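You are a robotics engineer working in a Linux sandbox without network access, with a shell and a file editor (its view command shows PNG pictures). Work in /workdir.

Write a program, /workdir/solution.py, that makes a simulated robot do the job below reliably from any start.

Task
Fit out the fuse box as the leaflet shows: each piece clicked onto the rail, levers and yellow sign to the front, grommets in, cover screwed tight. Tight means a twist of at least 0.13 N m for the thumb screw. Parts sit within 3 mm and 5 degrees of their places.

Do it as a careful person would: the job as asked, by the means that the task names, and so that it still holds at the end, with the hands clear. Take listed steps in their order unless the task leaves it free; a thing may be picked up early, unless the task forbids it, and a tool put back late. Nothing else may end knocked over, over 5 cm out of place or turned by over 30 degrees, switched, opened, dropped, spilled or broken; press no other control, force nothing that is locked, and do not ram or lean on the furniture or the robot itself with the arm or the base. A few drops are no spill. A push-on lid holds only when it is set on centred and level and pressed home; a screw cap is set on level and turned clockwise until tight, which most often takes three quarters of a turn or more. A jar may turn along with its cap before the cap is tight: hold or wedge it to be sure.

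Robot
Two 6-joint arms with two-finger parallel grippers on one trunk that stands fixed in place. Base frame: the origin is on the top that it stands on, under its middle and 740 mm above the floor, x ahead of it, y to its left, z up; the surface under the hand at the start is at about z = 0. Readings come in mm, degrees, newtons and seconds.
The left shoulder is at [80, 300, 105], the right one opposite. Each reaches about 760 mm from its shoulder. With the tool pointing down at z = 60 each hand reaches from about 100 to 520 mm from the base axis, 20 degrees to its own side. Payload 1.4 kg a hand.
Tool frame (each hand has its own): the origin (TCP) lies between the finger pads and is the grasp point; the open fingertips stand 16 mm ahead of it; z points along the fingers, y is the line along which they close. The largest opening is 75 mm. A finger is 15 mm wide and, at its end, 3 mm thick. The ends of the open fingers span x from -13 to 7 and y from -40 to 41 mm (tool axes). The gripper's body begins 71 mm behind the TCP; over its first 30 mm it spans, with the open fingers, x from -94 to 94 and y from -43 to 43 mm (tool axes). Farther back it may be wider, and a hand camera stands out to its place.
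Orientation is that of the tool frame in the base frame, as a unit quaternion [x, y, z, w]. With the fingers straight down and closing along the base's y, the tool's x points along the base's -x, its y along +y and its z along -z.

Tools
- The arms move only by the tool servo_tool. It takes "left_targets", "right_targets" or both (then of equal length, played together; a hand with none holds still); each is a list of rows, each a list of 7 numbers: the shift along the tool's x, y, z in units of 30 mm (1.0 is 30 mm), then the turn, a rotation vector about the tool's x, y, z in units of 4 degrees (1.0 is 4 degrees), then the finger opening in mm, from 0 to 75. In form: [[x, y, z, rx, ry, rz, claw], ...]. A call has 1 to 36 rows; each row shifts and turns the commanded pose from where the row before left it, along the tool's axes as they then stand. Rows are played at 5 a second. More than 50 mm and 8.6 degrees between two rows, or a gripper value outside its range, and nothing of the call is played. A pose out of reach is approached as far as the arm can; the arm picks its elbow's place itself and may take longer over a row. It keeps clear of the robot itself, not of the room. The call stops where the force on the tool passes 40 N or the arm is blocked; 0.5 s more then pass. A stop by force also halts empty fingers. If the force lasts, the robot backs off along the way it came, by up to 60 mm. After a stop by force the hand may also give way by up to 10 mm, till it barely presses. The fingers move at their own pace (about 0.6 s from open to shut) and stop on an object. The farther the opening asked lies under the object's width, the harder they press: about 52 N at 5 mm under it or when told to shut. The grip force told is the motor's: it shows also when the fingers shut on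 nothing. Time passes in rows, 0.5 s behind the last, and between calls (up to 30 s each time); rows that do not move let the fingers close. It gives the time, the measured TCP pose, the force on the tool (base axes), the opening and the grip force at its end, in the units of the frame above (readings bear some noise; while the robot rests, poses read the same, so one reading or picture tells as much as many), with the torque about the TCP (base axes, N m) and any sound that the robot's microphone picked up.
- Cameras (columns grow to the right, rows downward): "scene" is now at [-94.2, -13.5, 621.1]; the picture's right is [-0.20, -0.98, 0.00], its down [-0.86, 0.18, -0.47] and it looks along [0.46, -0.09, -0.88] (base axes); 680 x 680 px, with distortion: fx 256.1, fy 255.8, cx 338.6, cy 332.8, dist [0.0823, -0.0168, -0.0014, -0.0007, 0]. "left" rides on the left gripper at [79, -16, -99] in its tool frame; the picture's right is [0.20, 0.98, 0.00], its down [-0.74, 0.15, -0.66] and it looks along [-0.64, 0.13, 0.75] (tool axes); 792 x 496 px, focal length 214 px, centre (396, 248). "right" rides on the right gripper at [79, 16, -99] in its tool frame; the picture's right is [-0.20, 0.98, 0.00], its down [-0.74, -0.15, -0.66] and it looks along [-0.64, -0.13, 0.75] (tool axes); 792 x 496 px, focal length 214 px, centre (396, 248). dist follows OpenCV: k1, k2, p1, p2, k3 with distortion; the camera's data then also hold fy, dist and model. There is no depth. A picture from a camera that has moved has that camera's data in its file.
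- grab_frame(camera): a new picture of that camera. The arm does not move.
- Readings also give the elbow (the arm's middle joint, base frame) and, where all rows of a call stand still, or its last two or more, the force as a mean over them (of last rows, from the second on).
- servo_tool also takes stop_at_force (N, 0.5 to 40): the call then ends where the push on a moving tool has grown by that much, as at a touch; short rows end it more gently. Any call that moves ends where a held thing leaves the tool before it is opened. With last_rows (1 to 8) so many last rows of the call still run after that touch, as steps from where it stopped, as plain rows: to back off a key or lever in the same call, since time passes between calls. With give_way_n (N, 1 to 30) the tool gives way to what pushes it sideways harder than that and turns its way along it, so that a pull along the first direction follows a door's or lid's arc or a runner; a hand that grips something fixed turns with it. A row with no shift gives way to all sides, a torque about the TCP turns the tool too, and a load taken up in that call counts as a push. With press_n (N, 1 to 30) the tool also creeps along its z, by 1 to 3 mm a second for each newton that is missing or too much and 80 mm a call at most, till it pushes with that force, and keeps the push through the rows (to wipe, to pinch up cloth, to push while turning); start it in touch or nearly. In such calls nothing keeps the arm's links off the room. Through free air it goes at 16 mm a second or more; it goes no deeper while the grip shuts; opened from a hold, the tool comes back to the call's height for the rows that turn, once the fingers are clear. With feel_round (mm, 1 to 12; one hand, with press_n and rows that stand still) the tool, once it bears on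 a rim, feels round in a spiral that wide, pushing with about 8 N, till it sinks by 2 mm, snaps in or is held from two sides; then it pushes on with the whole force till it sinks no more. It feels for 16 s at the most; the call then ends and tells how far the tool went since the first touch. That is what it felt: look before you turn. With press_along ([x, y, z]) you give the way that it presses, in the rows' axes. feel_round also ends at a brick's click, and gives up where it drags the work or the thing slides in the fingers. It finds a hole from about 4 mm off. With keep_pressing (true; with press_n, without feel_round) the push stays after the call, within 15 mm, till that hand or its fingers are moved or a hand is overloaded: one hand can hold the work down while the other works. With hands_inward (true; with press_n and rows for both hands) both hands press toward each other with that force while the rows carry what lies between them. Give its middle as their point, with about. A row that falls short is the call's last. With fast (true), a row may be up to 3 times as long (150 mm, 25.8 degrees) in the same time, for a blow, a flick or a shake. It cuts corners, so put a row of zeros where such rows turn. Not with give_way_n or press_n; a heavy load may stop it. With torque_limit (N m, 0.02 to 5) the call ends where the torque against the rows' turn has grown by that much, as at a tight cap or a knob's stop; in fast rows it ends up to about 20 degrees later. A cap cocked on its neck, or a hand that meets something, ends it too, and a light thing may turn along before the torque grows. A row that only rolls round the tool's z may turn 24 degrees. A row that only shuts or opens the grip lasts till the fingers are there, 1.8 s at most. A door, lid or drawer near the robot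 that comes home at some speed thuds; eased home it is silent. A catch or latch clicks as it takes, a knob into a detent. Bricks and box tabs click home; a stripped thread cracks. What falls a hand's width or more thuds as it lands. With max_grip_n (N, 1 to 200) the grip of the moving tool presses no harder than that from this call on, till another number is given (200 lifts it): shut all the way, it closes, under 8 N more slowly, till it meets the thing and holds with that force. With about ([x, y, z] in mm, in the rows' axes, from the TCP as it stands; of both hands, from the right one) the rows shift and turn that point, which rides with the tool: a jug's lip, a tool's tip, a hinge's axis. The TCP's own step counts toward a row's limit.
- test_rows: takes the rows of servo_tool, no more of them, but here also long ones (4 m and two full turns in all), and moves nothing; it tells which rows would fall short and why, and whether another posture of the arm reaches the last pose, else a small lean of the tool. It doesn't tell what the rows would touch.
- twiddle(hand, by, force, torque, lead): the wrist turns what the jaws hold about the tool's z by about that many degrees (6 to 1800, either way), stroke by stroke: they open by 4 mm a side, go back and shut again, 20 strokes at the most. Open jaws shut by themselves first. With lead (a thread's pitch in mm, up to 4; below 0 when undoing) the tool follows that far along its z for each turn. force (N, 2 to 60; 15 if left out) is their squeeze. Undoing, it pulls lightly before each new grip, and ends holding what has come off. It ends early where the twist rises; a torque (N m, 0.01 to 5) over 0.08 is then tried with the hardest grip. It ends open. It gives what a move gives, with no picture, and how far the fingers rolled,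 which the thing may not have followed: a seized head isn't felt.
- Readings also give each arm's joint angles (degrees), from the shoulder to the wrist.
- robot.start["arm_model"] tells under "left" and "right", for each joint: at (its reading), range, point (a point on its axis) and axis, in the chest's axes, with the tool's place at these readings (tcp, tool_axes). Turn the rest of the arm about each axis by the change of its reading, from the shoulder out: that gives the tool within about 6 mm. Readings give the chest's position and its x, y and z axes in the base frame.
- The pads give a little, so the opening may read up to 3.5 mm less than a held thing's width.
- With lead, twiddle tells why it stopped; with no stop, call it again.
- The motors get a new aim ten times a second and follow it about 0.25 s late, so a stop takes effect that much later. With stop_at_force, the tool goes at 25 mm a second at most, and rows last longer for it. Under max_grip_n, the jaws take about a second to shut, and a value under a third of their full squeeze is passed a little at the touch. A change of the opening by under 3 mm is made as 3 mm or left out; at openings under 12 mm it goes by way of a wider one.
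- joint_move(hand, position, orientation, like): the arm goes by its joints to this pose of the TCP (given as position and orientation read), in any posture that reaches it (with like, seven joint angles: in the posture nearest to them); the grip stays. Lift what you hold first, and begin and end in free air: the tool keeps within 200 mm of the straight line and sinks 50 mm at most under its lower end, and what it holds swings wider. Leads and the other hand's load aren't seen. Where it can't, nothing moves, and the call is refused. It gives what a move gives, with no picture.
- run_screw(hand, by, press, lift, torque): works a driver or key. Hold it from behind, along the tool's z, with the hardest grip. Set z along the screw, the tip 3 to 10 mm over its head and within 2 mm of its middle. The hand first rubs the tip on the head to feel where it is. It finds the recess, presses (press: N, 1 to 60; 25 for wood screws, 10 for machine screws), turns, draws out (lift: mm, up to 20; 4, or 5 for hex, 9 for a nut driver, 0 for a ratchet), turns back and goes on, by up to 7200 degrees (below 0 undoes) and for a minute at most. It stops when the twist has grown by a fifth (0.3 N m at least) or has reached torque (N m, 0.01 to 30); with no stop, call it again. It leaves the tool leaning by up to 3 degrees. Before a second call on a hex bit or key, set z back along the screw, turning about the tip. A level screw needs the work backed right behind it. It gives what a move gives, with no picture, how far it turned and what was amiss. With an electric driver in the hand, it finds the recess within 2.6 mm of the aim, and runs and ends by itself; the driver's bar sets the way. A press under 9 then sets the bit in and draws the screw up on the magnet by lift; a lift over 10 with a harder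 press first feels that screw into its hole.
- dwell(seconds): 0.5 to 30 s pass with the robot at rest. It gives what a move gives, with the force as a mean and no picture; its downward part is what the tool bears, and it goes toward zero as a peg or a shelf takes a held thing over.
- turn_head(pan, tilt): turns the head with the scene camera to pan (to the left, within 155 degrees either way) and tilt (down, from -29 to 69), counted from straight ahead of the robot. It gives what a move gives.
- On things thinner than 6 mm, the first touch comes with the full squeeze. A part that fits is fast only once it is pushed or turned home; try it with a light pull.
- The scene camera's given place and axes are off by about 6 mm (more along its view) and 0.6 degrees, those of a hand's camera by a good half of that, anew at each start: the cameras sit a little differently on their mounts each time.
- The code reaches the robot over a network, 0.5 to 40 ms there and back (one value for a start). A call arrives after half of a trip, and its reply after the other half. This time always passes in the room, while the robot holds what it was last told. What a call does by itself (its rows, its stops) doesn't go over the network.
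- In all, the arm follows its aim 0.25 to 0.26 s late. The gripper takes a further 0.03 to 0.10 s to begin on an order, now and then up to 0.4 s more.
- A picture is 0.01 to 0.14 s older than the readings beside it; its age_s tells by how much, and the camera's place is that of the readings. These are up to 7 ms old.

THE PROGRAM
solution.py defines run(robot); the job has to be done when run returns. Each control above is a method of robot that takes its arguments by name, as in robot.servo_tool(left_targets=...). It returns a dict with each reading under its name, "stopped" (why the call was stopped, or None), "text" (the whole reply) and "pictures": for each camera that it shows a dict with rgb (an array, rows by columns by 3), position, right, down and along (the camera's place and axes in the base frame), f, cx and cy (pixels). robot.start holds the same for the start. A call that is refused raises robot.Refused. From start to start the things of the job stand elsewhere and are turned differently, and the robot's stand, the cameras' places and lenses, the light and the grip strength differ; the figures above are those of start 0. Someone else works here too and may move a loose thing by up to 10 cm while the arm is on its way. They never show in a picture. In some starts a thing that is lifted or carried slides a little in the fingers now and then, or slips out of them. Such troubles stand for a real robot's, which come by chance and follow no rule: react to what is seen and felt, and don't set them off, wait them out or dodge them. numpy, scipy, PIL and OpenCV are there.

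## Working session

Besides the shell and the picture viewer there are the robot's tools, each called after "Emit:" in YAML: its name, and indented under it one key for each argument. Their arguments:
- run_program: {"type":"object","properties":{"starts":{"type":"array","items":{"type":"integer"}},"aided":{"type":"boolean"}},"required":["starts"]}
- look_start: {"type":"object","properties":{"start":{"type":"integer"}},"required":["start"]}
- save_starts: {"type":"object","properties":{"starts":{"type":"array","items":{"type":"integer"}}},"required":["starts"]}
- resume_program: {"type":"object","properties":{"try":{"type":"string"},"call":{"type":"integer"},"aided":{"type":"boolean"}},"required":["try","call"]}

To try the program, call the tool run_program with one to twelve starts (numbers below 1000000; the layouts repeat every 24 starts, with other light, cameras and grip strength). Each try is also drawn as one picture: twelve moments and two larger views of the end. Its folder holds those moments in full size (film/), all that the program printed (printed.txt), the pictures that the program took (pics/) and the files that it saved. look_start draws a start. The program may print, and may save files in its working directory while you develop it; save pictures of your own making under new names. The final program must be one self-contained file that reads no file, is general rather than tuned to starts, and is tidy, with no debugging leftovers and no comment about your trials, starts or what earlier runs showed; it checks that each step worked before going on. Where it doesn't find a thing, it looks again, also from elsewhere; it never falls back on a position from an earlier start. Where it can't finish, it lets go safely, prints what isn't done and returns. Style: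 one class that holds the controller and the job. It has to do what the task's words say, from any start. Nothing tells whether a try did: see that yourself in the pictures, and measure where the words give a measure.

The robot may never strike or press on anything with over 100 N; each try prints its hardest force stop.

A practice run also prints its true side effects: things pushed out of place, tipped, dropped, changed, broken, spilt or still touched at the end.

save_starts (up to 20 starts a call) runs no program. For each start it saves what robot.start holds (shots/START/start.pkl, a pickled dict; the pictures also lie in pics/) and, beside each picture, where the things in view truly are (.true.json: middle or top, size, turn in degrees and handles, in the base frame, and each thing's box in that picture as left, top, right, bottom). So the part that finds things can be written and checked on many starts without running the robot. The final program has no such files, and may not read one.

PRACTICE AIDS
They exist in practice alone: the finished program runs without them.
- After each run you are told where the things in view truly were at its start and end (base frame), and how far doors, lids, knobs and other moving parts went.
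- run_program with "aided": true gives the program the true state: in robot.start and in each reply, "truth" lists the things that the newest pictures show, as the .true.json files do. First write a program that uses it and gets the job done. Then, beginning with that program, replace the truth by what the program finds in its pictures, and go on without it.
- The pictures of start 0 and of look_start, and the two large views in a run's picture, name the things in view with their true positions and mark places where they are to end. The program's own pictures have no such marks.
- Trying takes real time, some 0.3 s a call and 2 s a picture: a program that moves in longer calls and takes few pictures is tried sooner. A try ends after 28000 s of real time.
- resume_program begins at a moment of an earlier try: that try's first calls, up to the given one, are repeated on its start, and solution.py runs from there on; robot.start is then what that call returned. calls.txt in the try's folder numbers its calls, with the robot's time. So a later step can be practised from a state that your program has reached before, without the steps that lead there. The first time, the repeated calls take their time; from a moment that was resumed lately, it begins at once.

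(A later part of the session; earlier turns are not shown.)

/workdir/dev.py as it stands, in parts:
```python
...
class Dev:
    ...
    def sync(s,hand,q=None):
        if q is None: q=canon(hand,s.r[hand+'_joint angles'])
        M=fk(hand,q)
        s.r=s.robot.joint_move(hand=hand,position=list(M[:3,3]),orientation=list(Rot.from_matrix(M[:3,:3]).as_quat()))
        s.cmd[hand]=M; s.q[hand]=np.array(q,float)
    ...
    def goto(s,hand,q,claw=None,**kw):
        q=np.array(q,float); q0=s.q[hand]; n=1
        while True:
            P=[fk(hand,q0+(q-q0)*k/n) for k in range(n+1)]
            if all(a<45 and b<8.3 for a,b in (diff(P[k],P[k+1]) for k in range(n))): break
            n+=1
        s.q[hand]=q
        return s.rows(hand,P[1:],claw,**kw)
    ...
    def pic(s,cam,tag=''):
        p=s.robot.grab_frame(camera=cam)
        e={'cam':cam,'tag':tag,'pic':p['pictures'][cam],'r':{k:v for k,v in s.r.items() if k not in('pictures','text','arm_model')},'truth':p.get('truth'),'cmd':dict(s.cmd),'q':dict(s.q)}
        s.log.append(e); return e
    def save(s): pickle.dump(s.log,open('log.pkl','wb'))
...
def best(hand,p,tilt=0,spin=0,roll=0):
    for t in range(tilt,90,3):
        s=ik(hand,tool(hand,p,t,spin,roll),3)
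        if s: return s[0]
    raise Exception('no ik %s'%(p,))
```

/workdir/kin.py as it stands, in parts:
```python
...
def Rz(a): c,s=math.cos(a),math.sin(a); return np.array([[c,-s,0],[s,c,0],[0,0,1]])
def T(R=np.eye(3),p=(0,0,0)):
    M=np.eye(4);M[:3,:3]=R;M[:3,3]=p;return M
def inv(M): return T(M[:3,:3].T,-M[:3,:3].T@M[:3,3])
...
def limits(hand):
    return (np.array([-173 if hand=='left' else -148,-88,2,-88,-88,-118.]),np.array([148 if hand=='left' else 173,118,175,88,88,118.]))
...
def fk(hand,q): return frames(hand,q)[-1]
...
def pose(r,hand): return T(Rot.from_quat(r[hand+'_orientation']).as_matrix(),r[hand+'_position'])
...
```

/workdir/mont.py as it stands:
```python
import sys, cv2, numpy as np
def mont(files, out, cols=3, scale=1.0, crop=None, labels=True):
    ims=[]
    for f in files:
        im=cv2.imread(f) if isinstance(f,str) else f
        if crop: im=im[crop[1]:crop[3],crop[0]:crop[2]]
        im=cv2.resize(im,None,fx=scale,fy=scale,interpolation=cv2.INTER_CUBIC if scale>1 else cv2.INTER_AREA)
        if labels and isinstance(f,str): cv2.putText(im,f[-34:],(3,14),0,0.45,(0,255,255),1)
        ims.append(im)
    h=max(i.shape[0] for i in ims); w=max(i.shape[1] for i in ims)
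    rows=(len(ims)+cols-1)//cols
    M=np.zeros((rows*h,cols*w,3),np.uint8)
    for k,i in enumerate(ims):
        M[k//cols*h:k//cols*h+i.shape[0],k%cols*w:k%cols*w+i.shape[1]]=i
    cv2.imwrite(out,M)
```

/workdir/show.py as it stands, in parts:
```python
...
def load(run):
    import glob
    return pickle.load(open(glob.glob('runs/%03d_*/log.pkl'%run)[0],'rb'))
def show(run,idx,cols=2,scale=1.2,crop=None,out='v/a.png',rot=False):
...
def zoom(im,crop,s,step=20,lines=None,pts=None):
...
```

View /workdir/v/a.png

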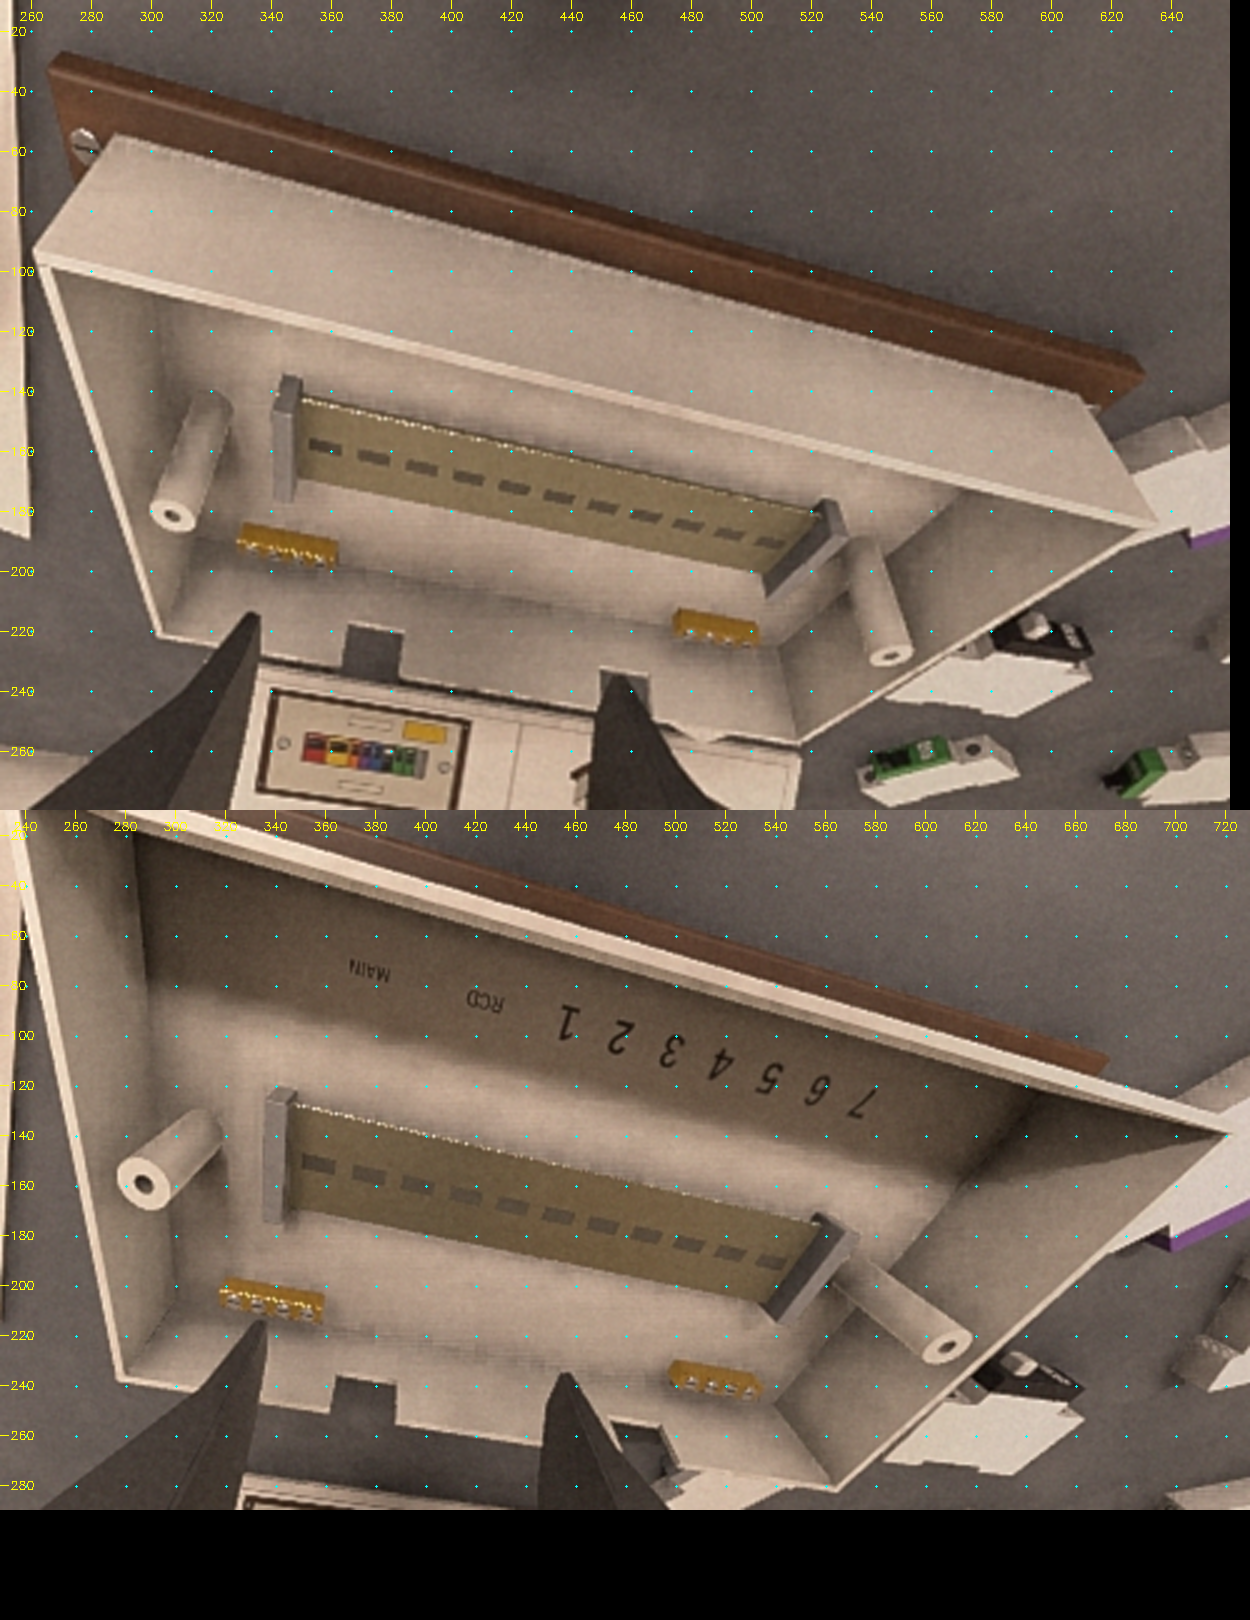

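View /workdir/v/b.png

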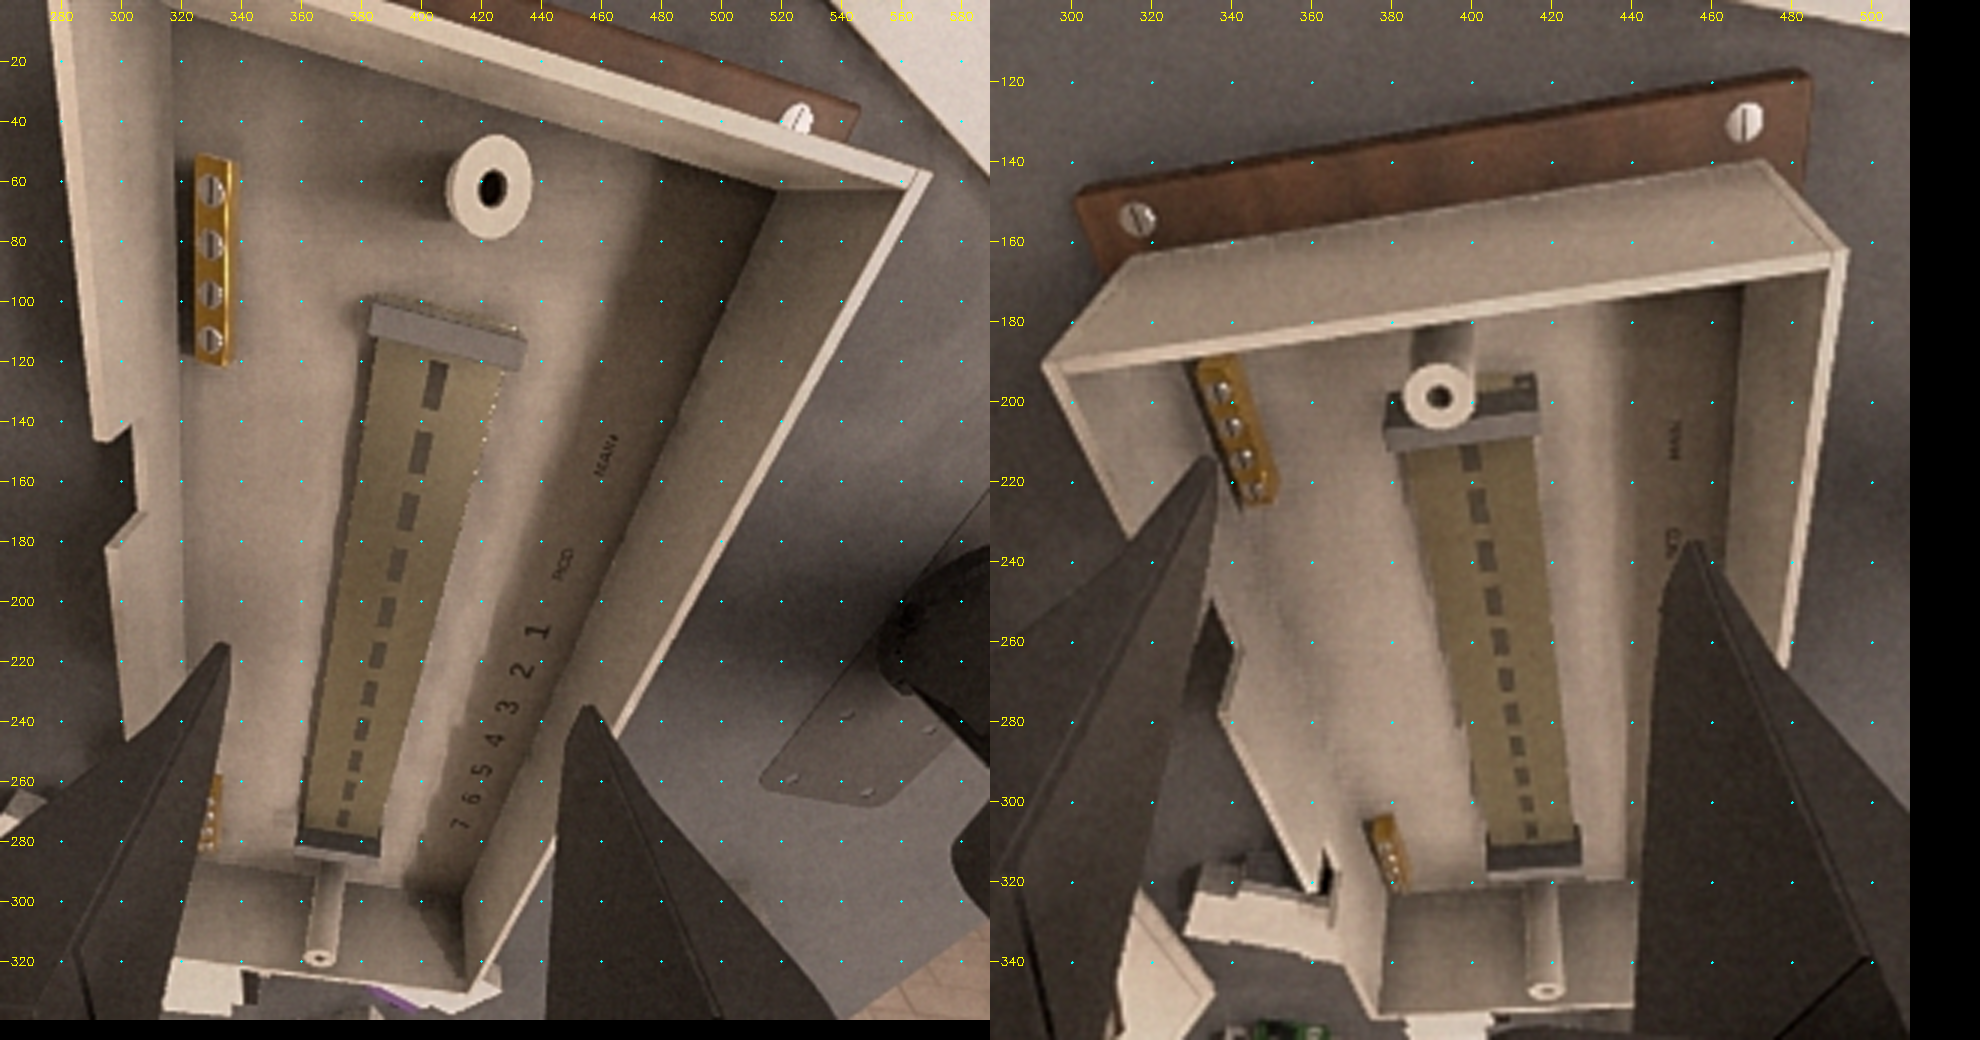

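```bash
cd /workdir; cat > ba0.py <<'E'
from show import *
from kin import *
from scipy.optimize import least_squares
np.set_printoptions(precision=1,suppress=True,linewidth=200)
L=load(5)
def camT(p): 
    R=np.stack([p['right'],p['down'],p['along']],1); u,_,v=np.linalg.svd(R); return T(u@v,p['position'])
obs={4:((250,10,3,0,0),dict(FR=(32,255),FL=(1160,523),BR=(157,636),BL=(803,742),PR=(173,515),PL=(892,656),WFR=(115,133),WFL=(1078,396),bFR0=(60,51),bFR=(47,68),bFL0=(1133,357),bFL=(1146,373),N1=(348,623),N2=(404,633),D1=(325,446),D11=(771,543),RFR=(302,397),RBR=(297,477),S1=(275,397),S2=(298,398),S3=(293,502),S4=(273,500))),
1:((230,10,2.5,0,810),dict(BR=(117,1380),BL=(838,1492),PR=(144,1185),PL=(948,1347),D1=(319,1165),D11=(771,1263),N1=(337,1376),N2=(398,1385),S1=(266,1101),S2=(292,1104),S3=(285,1224),S4=(263,1220))),
8:((260,0,3,0,0),dict(FR=(934,173),PR=(492,188),PL=(320,958),D1=(436,386),D11=(343,818),bFR=(861,107),S4=(373,304),S1=(526,341),S2=(519,371),S3=(369,335),N1=(137,424),N2=(146,512))),
7:((280,100,4,990,0),dict(FR=(1849,250),BR=(1042,362),BL=(1374,1018),PR=(1440,397),PL=(1546,990),D1=(1471,458),D11=(1532,830),WFR=(1762,160),WBR=(1136,254),bFR=(1812,76),bBR=(1076,197)))}
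P0=dict(H=70,w=75,px=130,wz=12,bx=165,by=90,n1=75,n2=50,nz=50,d=90,rz=20,sx0=100,sx1=108,sy=20,sz=30,ry=17.5,py=0,ph=70,cy=0)
def pts(p):
    g=type('o',(),p)
    return dict(FR=(150,-g.w,g.H),FL=(-150,-g.w,g.H),BR=(150,g.w,g.H),BL=(-150,g.w,g.H),PR=(g.px,g.py,g.ph),PL=(-g.px,g.py,g.ph),WFR=(150,-g.w,g.wz),WFL=(-150,-g.w,g.wz),WBR=(150,g.w,g.wz),bFR0=(g.bx,-g.by,0),bFL0=(-g.bx,-g.by,0),bFR=(g.bx,-g.by,g.wz),bFL=(-g.bx,-g.by,g.wz),bBR=(g.bx,g.by,g.wz),N1=(g.n1,g.w-3,g.nz),N2=(g.n2,g.w-3,g.nz),D1=(g.d,g.cy,g.rz),D11=(-g.d,g.cy,g.rz),RFR=(g.sx0,g.cy-g.ry,g.rz),RBR=(g.sx0,g.cy+g.ry,g.rz),S1=(g.sx1,g.cy-g.sy,g.sz),S2=(g.sx0,g.cy-g.sy,g.sz),S3=(g.sx0,g.cy+g.sy,g.sz),S4=(g.sx1,g.cy+g.sy,g.sz))
B=T(Rz(-90*D),(290,300,0))
def unpack(x):
    p=dict(zip(P0,x)); C={}
    for k,i in enumerate(obs):
        v=x[len(P0)+6*k:][:6]; C[i]=inv(B)@camT(L[i]['pic'])@T(Rot.from_rotvec(v[3:]).as_matrix(),v[:3])
    return p,C
def res(x):
    p,C=unpack(x); P=pts(p); r=[]
    for i,((x0,y0,s,ox,oy),o) in obs.items():
        M=inv(C[i])
        for n,(u,v) in o.items():
            c=M[:3,:3]@P[n]+M[:3,3]
            r+=[213.5*c[0]/c[2]+395.5-(x0+(u-ox+.5)/s-.5),213.5*c[1]/c[2]+247.5-(y0+(v-oy+.5)/s-.5)]
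    return np.array(r)
s=least_squares(res,np.r_[list(P0.values()),np.zeros(24)],loss='soft_l1')
p,C=unpack(s.x); print({k:round(float(v),1) for k,v in p.items()}); print(np.sqrt((s.fun**2).mean()),abs(s.fun).max())
for i in C:
    M=camT(L[i]['pic'])@inv(C[i]); print(i,M[:3,3],Rot.from_matrix(M[:3,:3]).as_euler('ZYX',degrees=True))
E
python3 ba0.py
python3 -c "
from show import *
L=load(5)
mont([zoom(L[35]['pic']['rgb'],(310,125,460,245),6,10),zoom(L[28]['pic']['rgb'],(0,0,280,240),3.2),zoom(L[29]['pic']['rgb'],(340,115,480,240),6,10),zoom(L[26]['pic']['rgb'],(30,0,290,180),3.6)],'v/a.png',2)
"
```

```text
{'H': 68.7, 'w': 74.3, 'px': 132.2, 'wz': 9.8, 'bx': 164.1, 'by': 83.8, 'n1': 72.1, 'n2': 48.0, 'nz': 48.2, 'd': 90.0, 'rz': 22.7, 'sx0': 99.4, 'sx1': 106.6, 'sy': 19.8, 'sz': 31.3, 'ry': 17.6, 'py': -0.1, 'ph': 68.7, 'cy': -0.4}
0.6218787863566897 3.4773453471668745
4 [284.  350.2   4.9] [-90.3  -0.2  -0.8]
1 [286.5 351.    4.5] [-90.1   0.    0.1]
8 [282.8 351.1   5.4] [-90.2  -0.3  -0.8]
7 [282.8 351.7   5.6] [-90.2  -0.2  -1.2]
```

View /workdir/v/a.png

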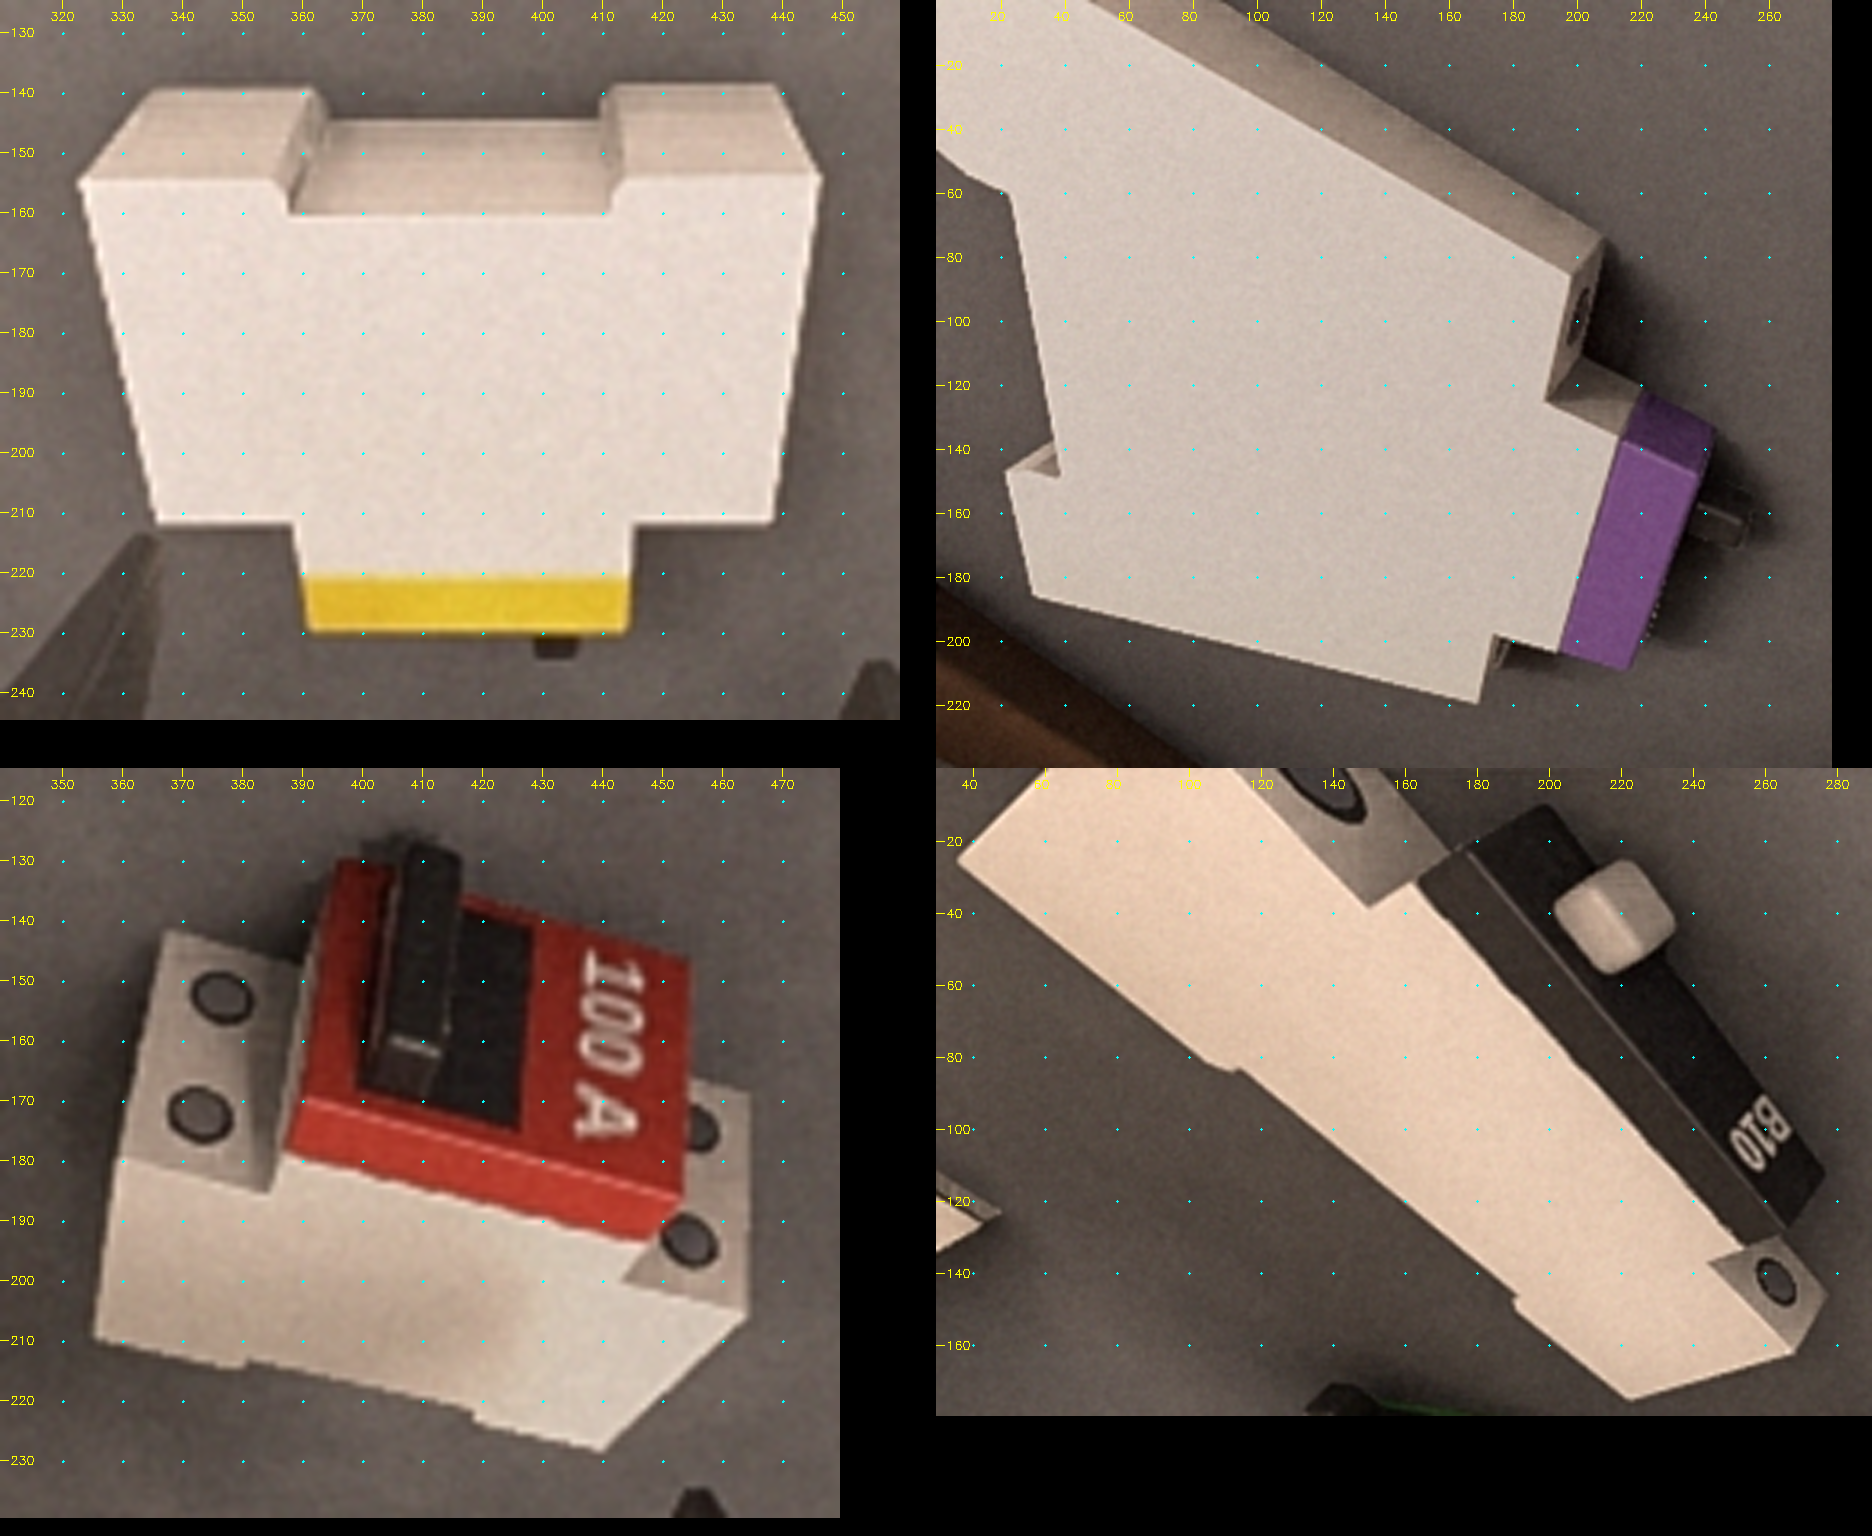

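```bash
cd /workdir
cat > solution.py <<'E'
import sys
sys.path.insert(0,'/workdir')
from dev import *
def run(robot):
    d=Dev(robot)
    d.sync('left'); d.sync('right')
    d.goto('left',best('left',(300,200,200),30))
    d.goto('right',best('right',(300,-200,200),30))
    def lookat(hand,C,tgt):
        from scipy.optimize import least_squares
        p=robot.start['pictures'][hand]; X=inv(pose(robot.start,hand))@T(np.stack([p['right'],p['down'],p['along']],1),p['position'])
        lo,hi=limits(hand)
        def f(q):
            M=fk(hand,q)@X; c=inv(M)@np.r_[tgt,1]
            return np.r_[(M[:3,3]-C)/10,(c[:3]/np.linalg.norm(c[:3])-np.array([0,-.5,.87]))*20,(q-d.q[hand])*.002]
        return least_squares(f,np.clip(d.q[hand],lo+4,hi-4),bounds=(lo+3,hi-3)).x
    for w,sp in ((75,0),(75,90),(20,90),(20,-90),(20,0)):
        d.goto('left',best('left',(300,130,230),45,sp),claw=w); d.show('left')
        M=pose(d.r,'left'); tgt=(M@[-20,0,-50,1])[:3]
        for C in ((300,-90,330),(220,-90,380)):
            d.goto('right',lookat('right',np.array(C),tgt)); d.show('right'); d.pic('right','w%d s%d'%(w,sp))
        d.pic('scene')
    d.save()
E
```

```text
(no output)
```

Emit:
run_program:
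  starts: [17]

```text
start 17: the program ran to its end; ended at 31 s after 34 calls; force stops 0; side effects: none; picture: runs/006_start17/film.png
truly, at the start (base frame, mm): cable grommet middle [273.0, -167.0, 13.0], turned -105.0 degrees; cable grommet middle [229.0, -116.0, 13.0], turned 58.0 degrees; fuse box cover middle [285.0, 9.0, 10.0], turned -1.0 degrees; isolator middle [279.0, 566.0, 18.0], turned 81.0 degrees; trip switch middle [189.0, 522.0, 35.0], turned -12.0 degrees; cooker trip middle [213.0, 667.0, 9.0], turned -176.0 degrees; ring trip middle [55.0, 488.0, 9.0], turned -166.0 degrees; heater trip middle [67.0, 607.0, 9.0], turned -13.0 degrees; shed trip middle [469.0, 605.0, 9.0], turned 75.0 degrees; lighting trip middle [59.0, 758.0, 9.0], turned 110.0 degrees; lighting trip middle [445.0, 770.0, 9.0], turned 6.0 degrees; blanking piece middle [265.0, 776.0, 9.0], turned -68.0 degrees; thumb screw middle [170.0, -113.0, 19.0], turned -90.0 degrees; thumb screw middle [170.0, -167.0, 19.0], turned -90.0 degrees; leaflet middle [530.0, 331.0, 133.0], turned -92.0 degrees
truly, at the end (base frame, mm): cable grommet middle [273.0, -167.0, 13.0], turned -105.0 degrees; cable grommet middle [229.0, -116.0, 13.0], turned 58.0 degrees; fuse box cover middle [285.0, 9.0, 10.0], turned -1.0 degrees; isolator middle [279.0, 566.0, 18.0], turned 81.0 degrees; trip switch middle [189.0, 522.0, 35.0], turned -12.0 degrees; cooker trip middle [213.0, 667.0, 9.0], turned -176.0 degrees; ring trip middle [55.0, 488.0, 9.0], turned -166.0 degrees; heater trip middle [67.0, 607.0, 9.0], turned -13.0 degrees; shed trip middle [469.0, 605.0, 9.0], turned 75.0 degrees; lighting trip middle [59.0, 758.0, 9.0], turned 110.0 degrees; lighting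 trip middle [445.0, 770.0, 9.0], turned 6.0 degrees; blanking piece middle [265.0, 776.0, 9.0], turned -68.0 degrees; thumb screw middle [170.0, -113.0, 19.0], turned -90.0 degrees; thumb screw middle [170.0, -167.0, 19.0], turned -90.0 degrees; leaflet middle [530.0, 331.0, 133.0], turned -92.0 degrees
 t 5.7 [299.9, 130.3, 229.8] err [-0.1  0.3 -0.2] [ 0.3  0.1 -0.3  0.4 -0.4 -0.1] F [-0.9, 0.8, 0.0] w 75.0 None []
 t 8.7 [275.4, 30.2, 362.3] err [ 1.  -0.6 -0.9] [-0.2  0.1 -0.2  0.3 -0.2 -0.4] F [-2.2, -2.2, -3.6] w 75.0 None []
 t 9.9 [230.1, 37.3, 390.2] err [-1.2  0.3  1.5] [ 0.1  0.2 -0.7  0.4  0.2  0.1] F [0.0, -2.1, -5.5] w 75.0 None []
 t 12.6 [300.4, 129.9, 230.2] err [ 0.4 -0.1  0.2] [-0.1  0.3 -0.4  0.3  0.  -0.3] F [0.0, -0.4, 0.8] w 75.0 None []
 t 13.8 [281.0, 33.6, 363.9] err [-0.5  0.9  3.2] [ 0.2  0.5 -1.3  0.7 -0.4 -0.4] F [2.2, 2.7, 4.3] w 75.0 None []
 t 14.9 [237.0, 37.3, 389.5] err [2.5 0.6 0.5] [-0.5  0.2 -0.2 -0.2  0.6  0.5] F [-0.6, -1.8, -5.3] w 75.0 None []
 t 16.1 [300.0, 129.8, 230.0] err [ 0.  -0.2  0. ] [ 0.   0.1 -0.1  0.1 -0.1 -0.3] F [-0.6, -0.7, 0.8] w 20.0 None []
 t 17.2 [286.9, 32.8, 361.4] err [-1.1 -0.6  0. ] [ 0.2 -0.3  0.   0.1 -0.6 -0.5] F [1.0, 0.7, 1.5] w 75.0 None []
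 t 18.3 [242.9, 36.4, 390.6] err [1.1 0.9 0.2] [-0.3 -0.4  0.7 -0.8  0.4  0.3] F [-0.8, -0.5, -2.9] w 75.0 None []
 t 23.3 [299.8, 130.6, 229.2] err [-0.2  0.6 -0.8] [ 0.2 -0.2  0.4 -0.2 -0.3  0.1] F [0.0, 1.4, -0.6] w 20.0 None []
 t 24.6 [276.8, 33.0, 359.4] err [-2.4 -0.1  2. ] [ 0.3 -0.5  0.3 -0.4 -0.5 -0.8] F [-4.0, -1.4, -4.4] w 75.0 None []
 t 26.0 [235.8, 37.1, 383.6] err [0.2 0.2 0.5] [-0.1  0.3 -0.6  0.3  0.2  0. ] F [3.4, 3.0, 6.0] w 75.0 None []
 t 28.7 [300.3, 130.2, 229.3] err [ 0.3  0.2 -0.7] [-0.1  0.   0.2 -0.   0.  -0.6] F [-1.7, 1.5, -1.7] w 20.0 None []
 t 29.9 [299.8, 31.8, 367.2] err [-2.1 -1.4  3. ] [ 0.2 -0.1 -0.7  0.7 -0.4 -0.1] F [2.9, 1.9, 5.1] w 75.0 None []
 t 31.2 [274.7, 24.4, 390.3] err [ 0.1 -0.9  1.9] [-0.1 -0.5  0.6 -0.5  0.2  0.2] F [-0.5, -1.3, -4.5] w 75.0 None []
```

```bash
cd /workdir; python3 -c "
from show import *
show(6,[0,1,3,4,6,7,9,10,12,13],4,1.2,crop=(200,0,600,270))
"
```

```text
(no output)
```

View /workdir/v/a.png

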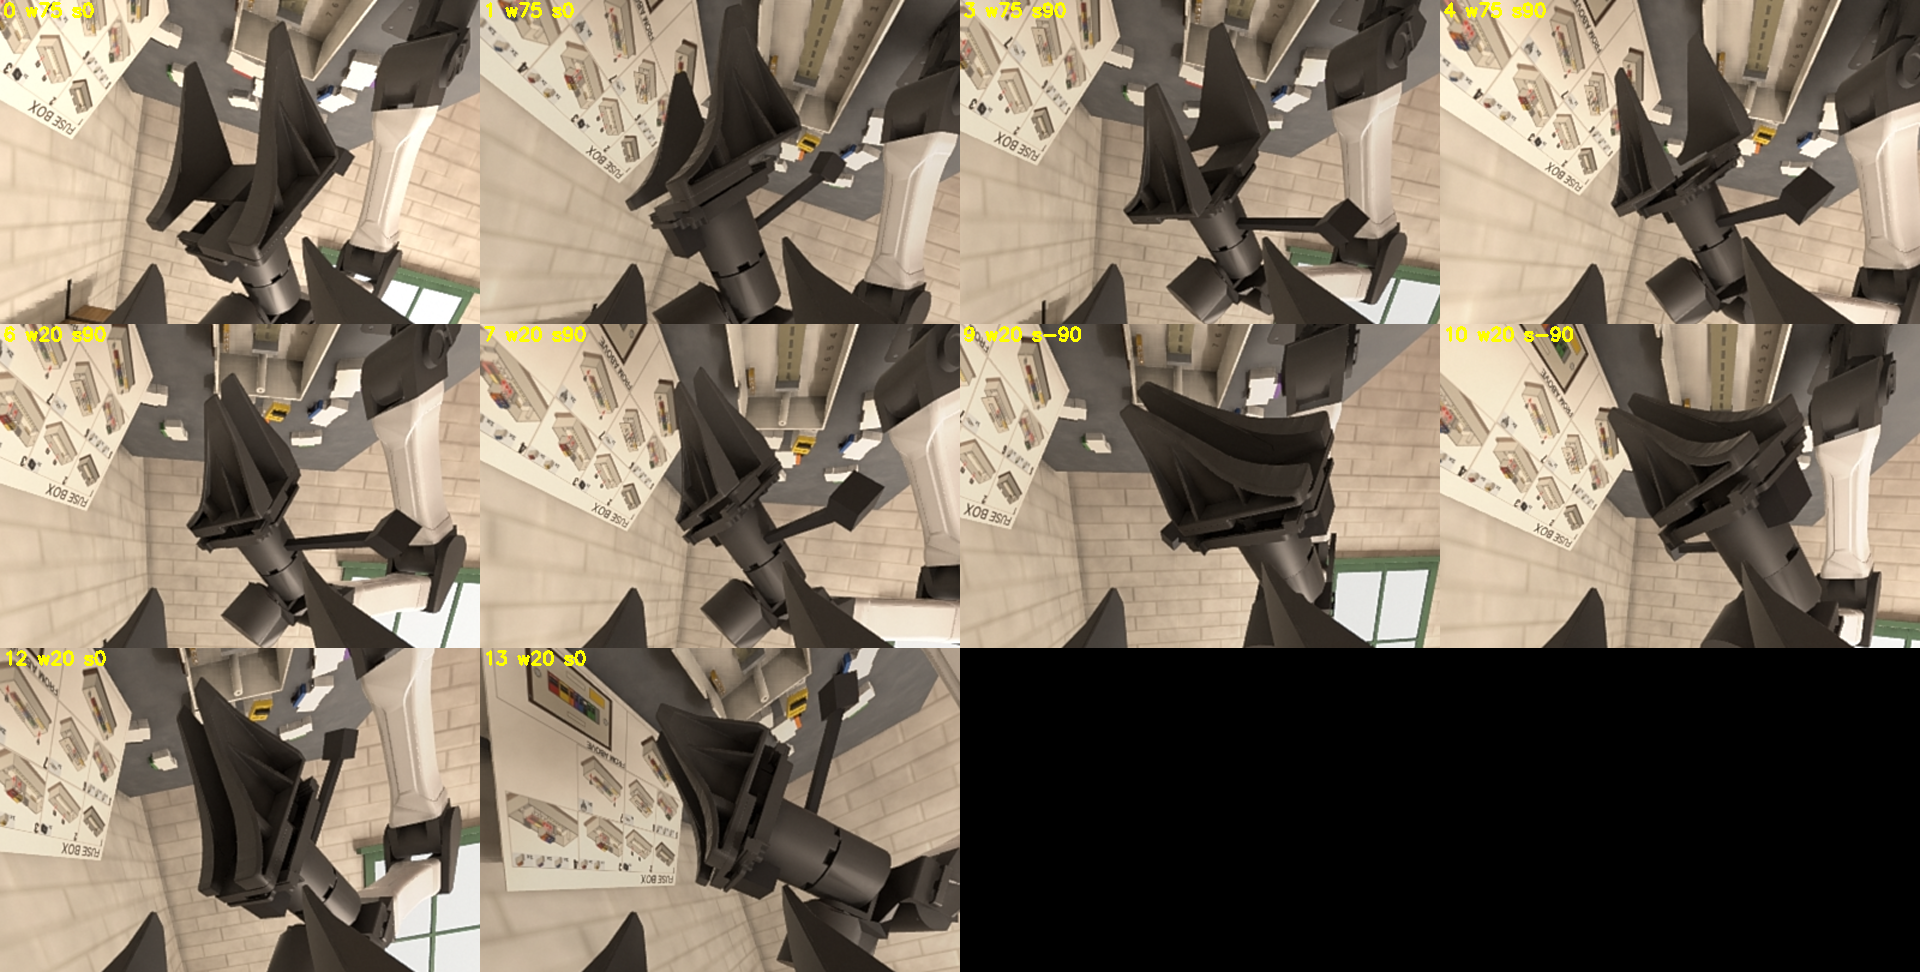

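```bash
cd /workdir; cat >> show.py <<'E'
from kin import *
def camT(p):
    R=np.stack([p['right'],p['down'],p['along']],1); u,_,v=np.linalg.svd(R); return T(u@v,p['position'])
def rectify(im,C,o,ex,ey,rx,ry,s=5,f=213.5,step=10,gain=1):
    xs=np.arange(rx[0],rx[1],1/s); ys=np.arange(ry[0],ry[1],1/s)
    P=np.array(o)+xs[None,:,None]*np.array(ex)+ys[:,None,None]*np.array(ey)
    M=inv(C); c=P@M[:3,:3].T+M[:3,3]
    u=(f*c[...,0]/c[...,2]+395.5).astype('f4'); v=(f*c[...,1]/c[...,2]+247.5).astype('f4')
    z=cv2.remap(np.ascontiguousarray(im[:,:,::-1]),u,v,cv2.INTER_CUBIC)
    if gain!=1: z=(255*(z/255.)**(1/gain)).astype('u1')
    for x in range(-(-rx[0]//step)*step,rx[1],step):
        X=int((x-rx[0])*s); cv2.putText(z,str(x),(X-10,12),0,0.38,(0,255,255),1)
        for y in range(-(-ry[0]//step)*step,ry[1],step): cv2.circle(z,(X,int((y-ry[0])*s)),1,(255,255,0),-1)
    for y in range(-(-ry[0]//step)*step,ry[1],step): cv2.putText(z,str(y),(2,int((y-ry[0])*s)+4),0,0.38,(0,255,255),1)
    return z
E
python3 -c "
from show import *
L=load(5); e=L[19]; C=inv(pose(e['r'],'left'))@camT(e['pic']); im=e['pic']['rgb']
a=rectify(im,C,(0,-37.5,0),(1,0,0),(0,0,1),(-110,30),(-90,30),4,gain=1.8)
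b=rectify(im,C,(0,37.5,0),(1,0,0),(0,0,1),(-110,30),(-90,30),4,gain=1.8)
L=load(6); o=[a,b]
for i,y in ((12,-10),(13,-10),(0,-37.5),(1,-37.5)):
    e=L[i]; C=inv(pose(e['r'],'left'))@camT(e['pic']); im=e['pic']['rgb']
    o.append(rectify(im,C,(0,y,0),(1,0,0),(0,0,1),(-110,30),(-90,30),4,gain=1.8))
mont(o,'v/a.png',3)
z=zoom((255*(load(5)[19]['pic']['rgb']/255.)**.55).astype('u1'),(190,200,580,496),3)
cv2.imwrite('v/b.png',z)
"

```

```text
(no output)
```

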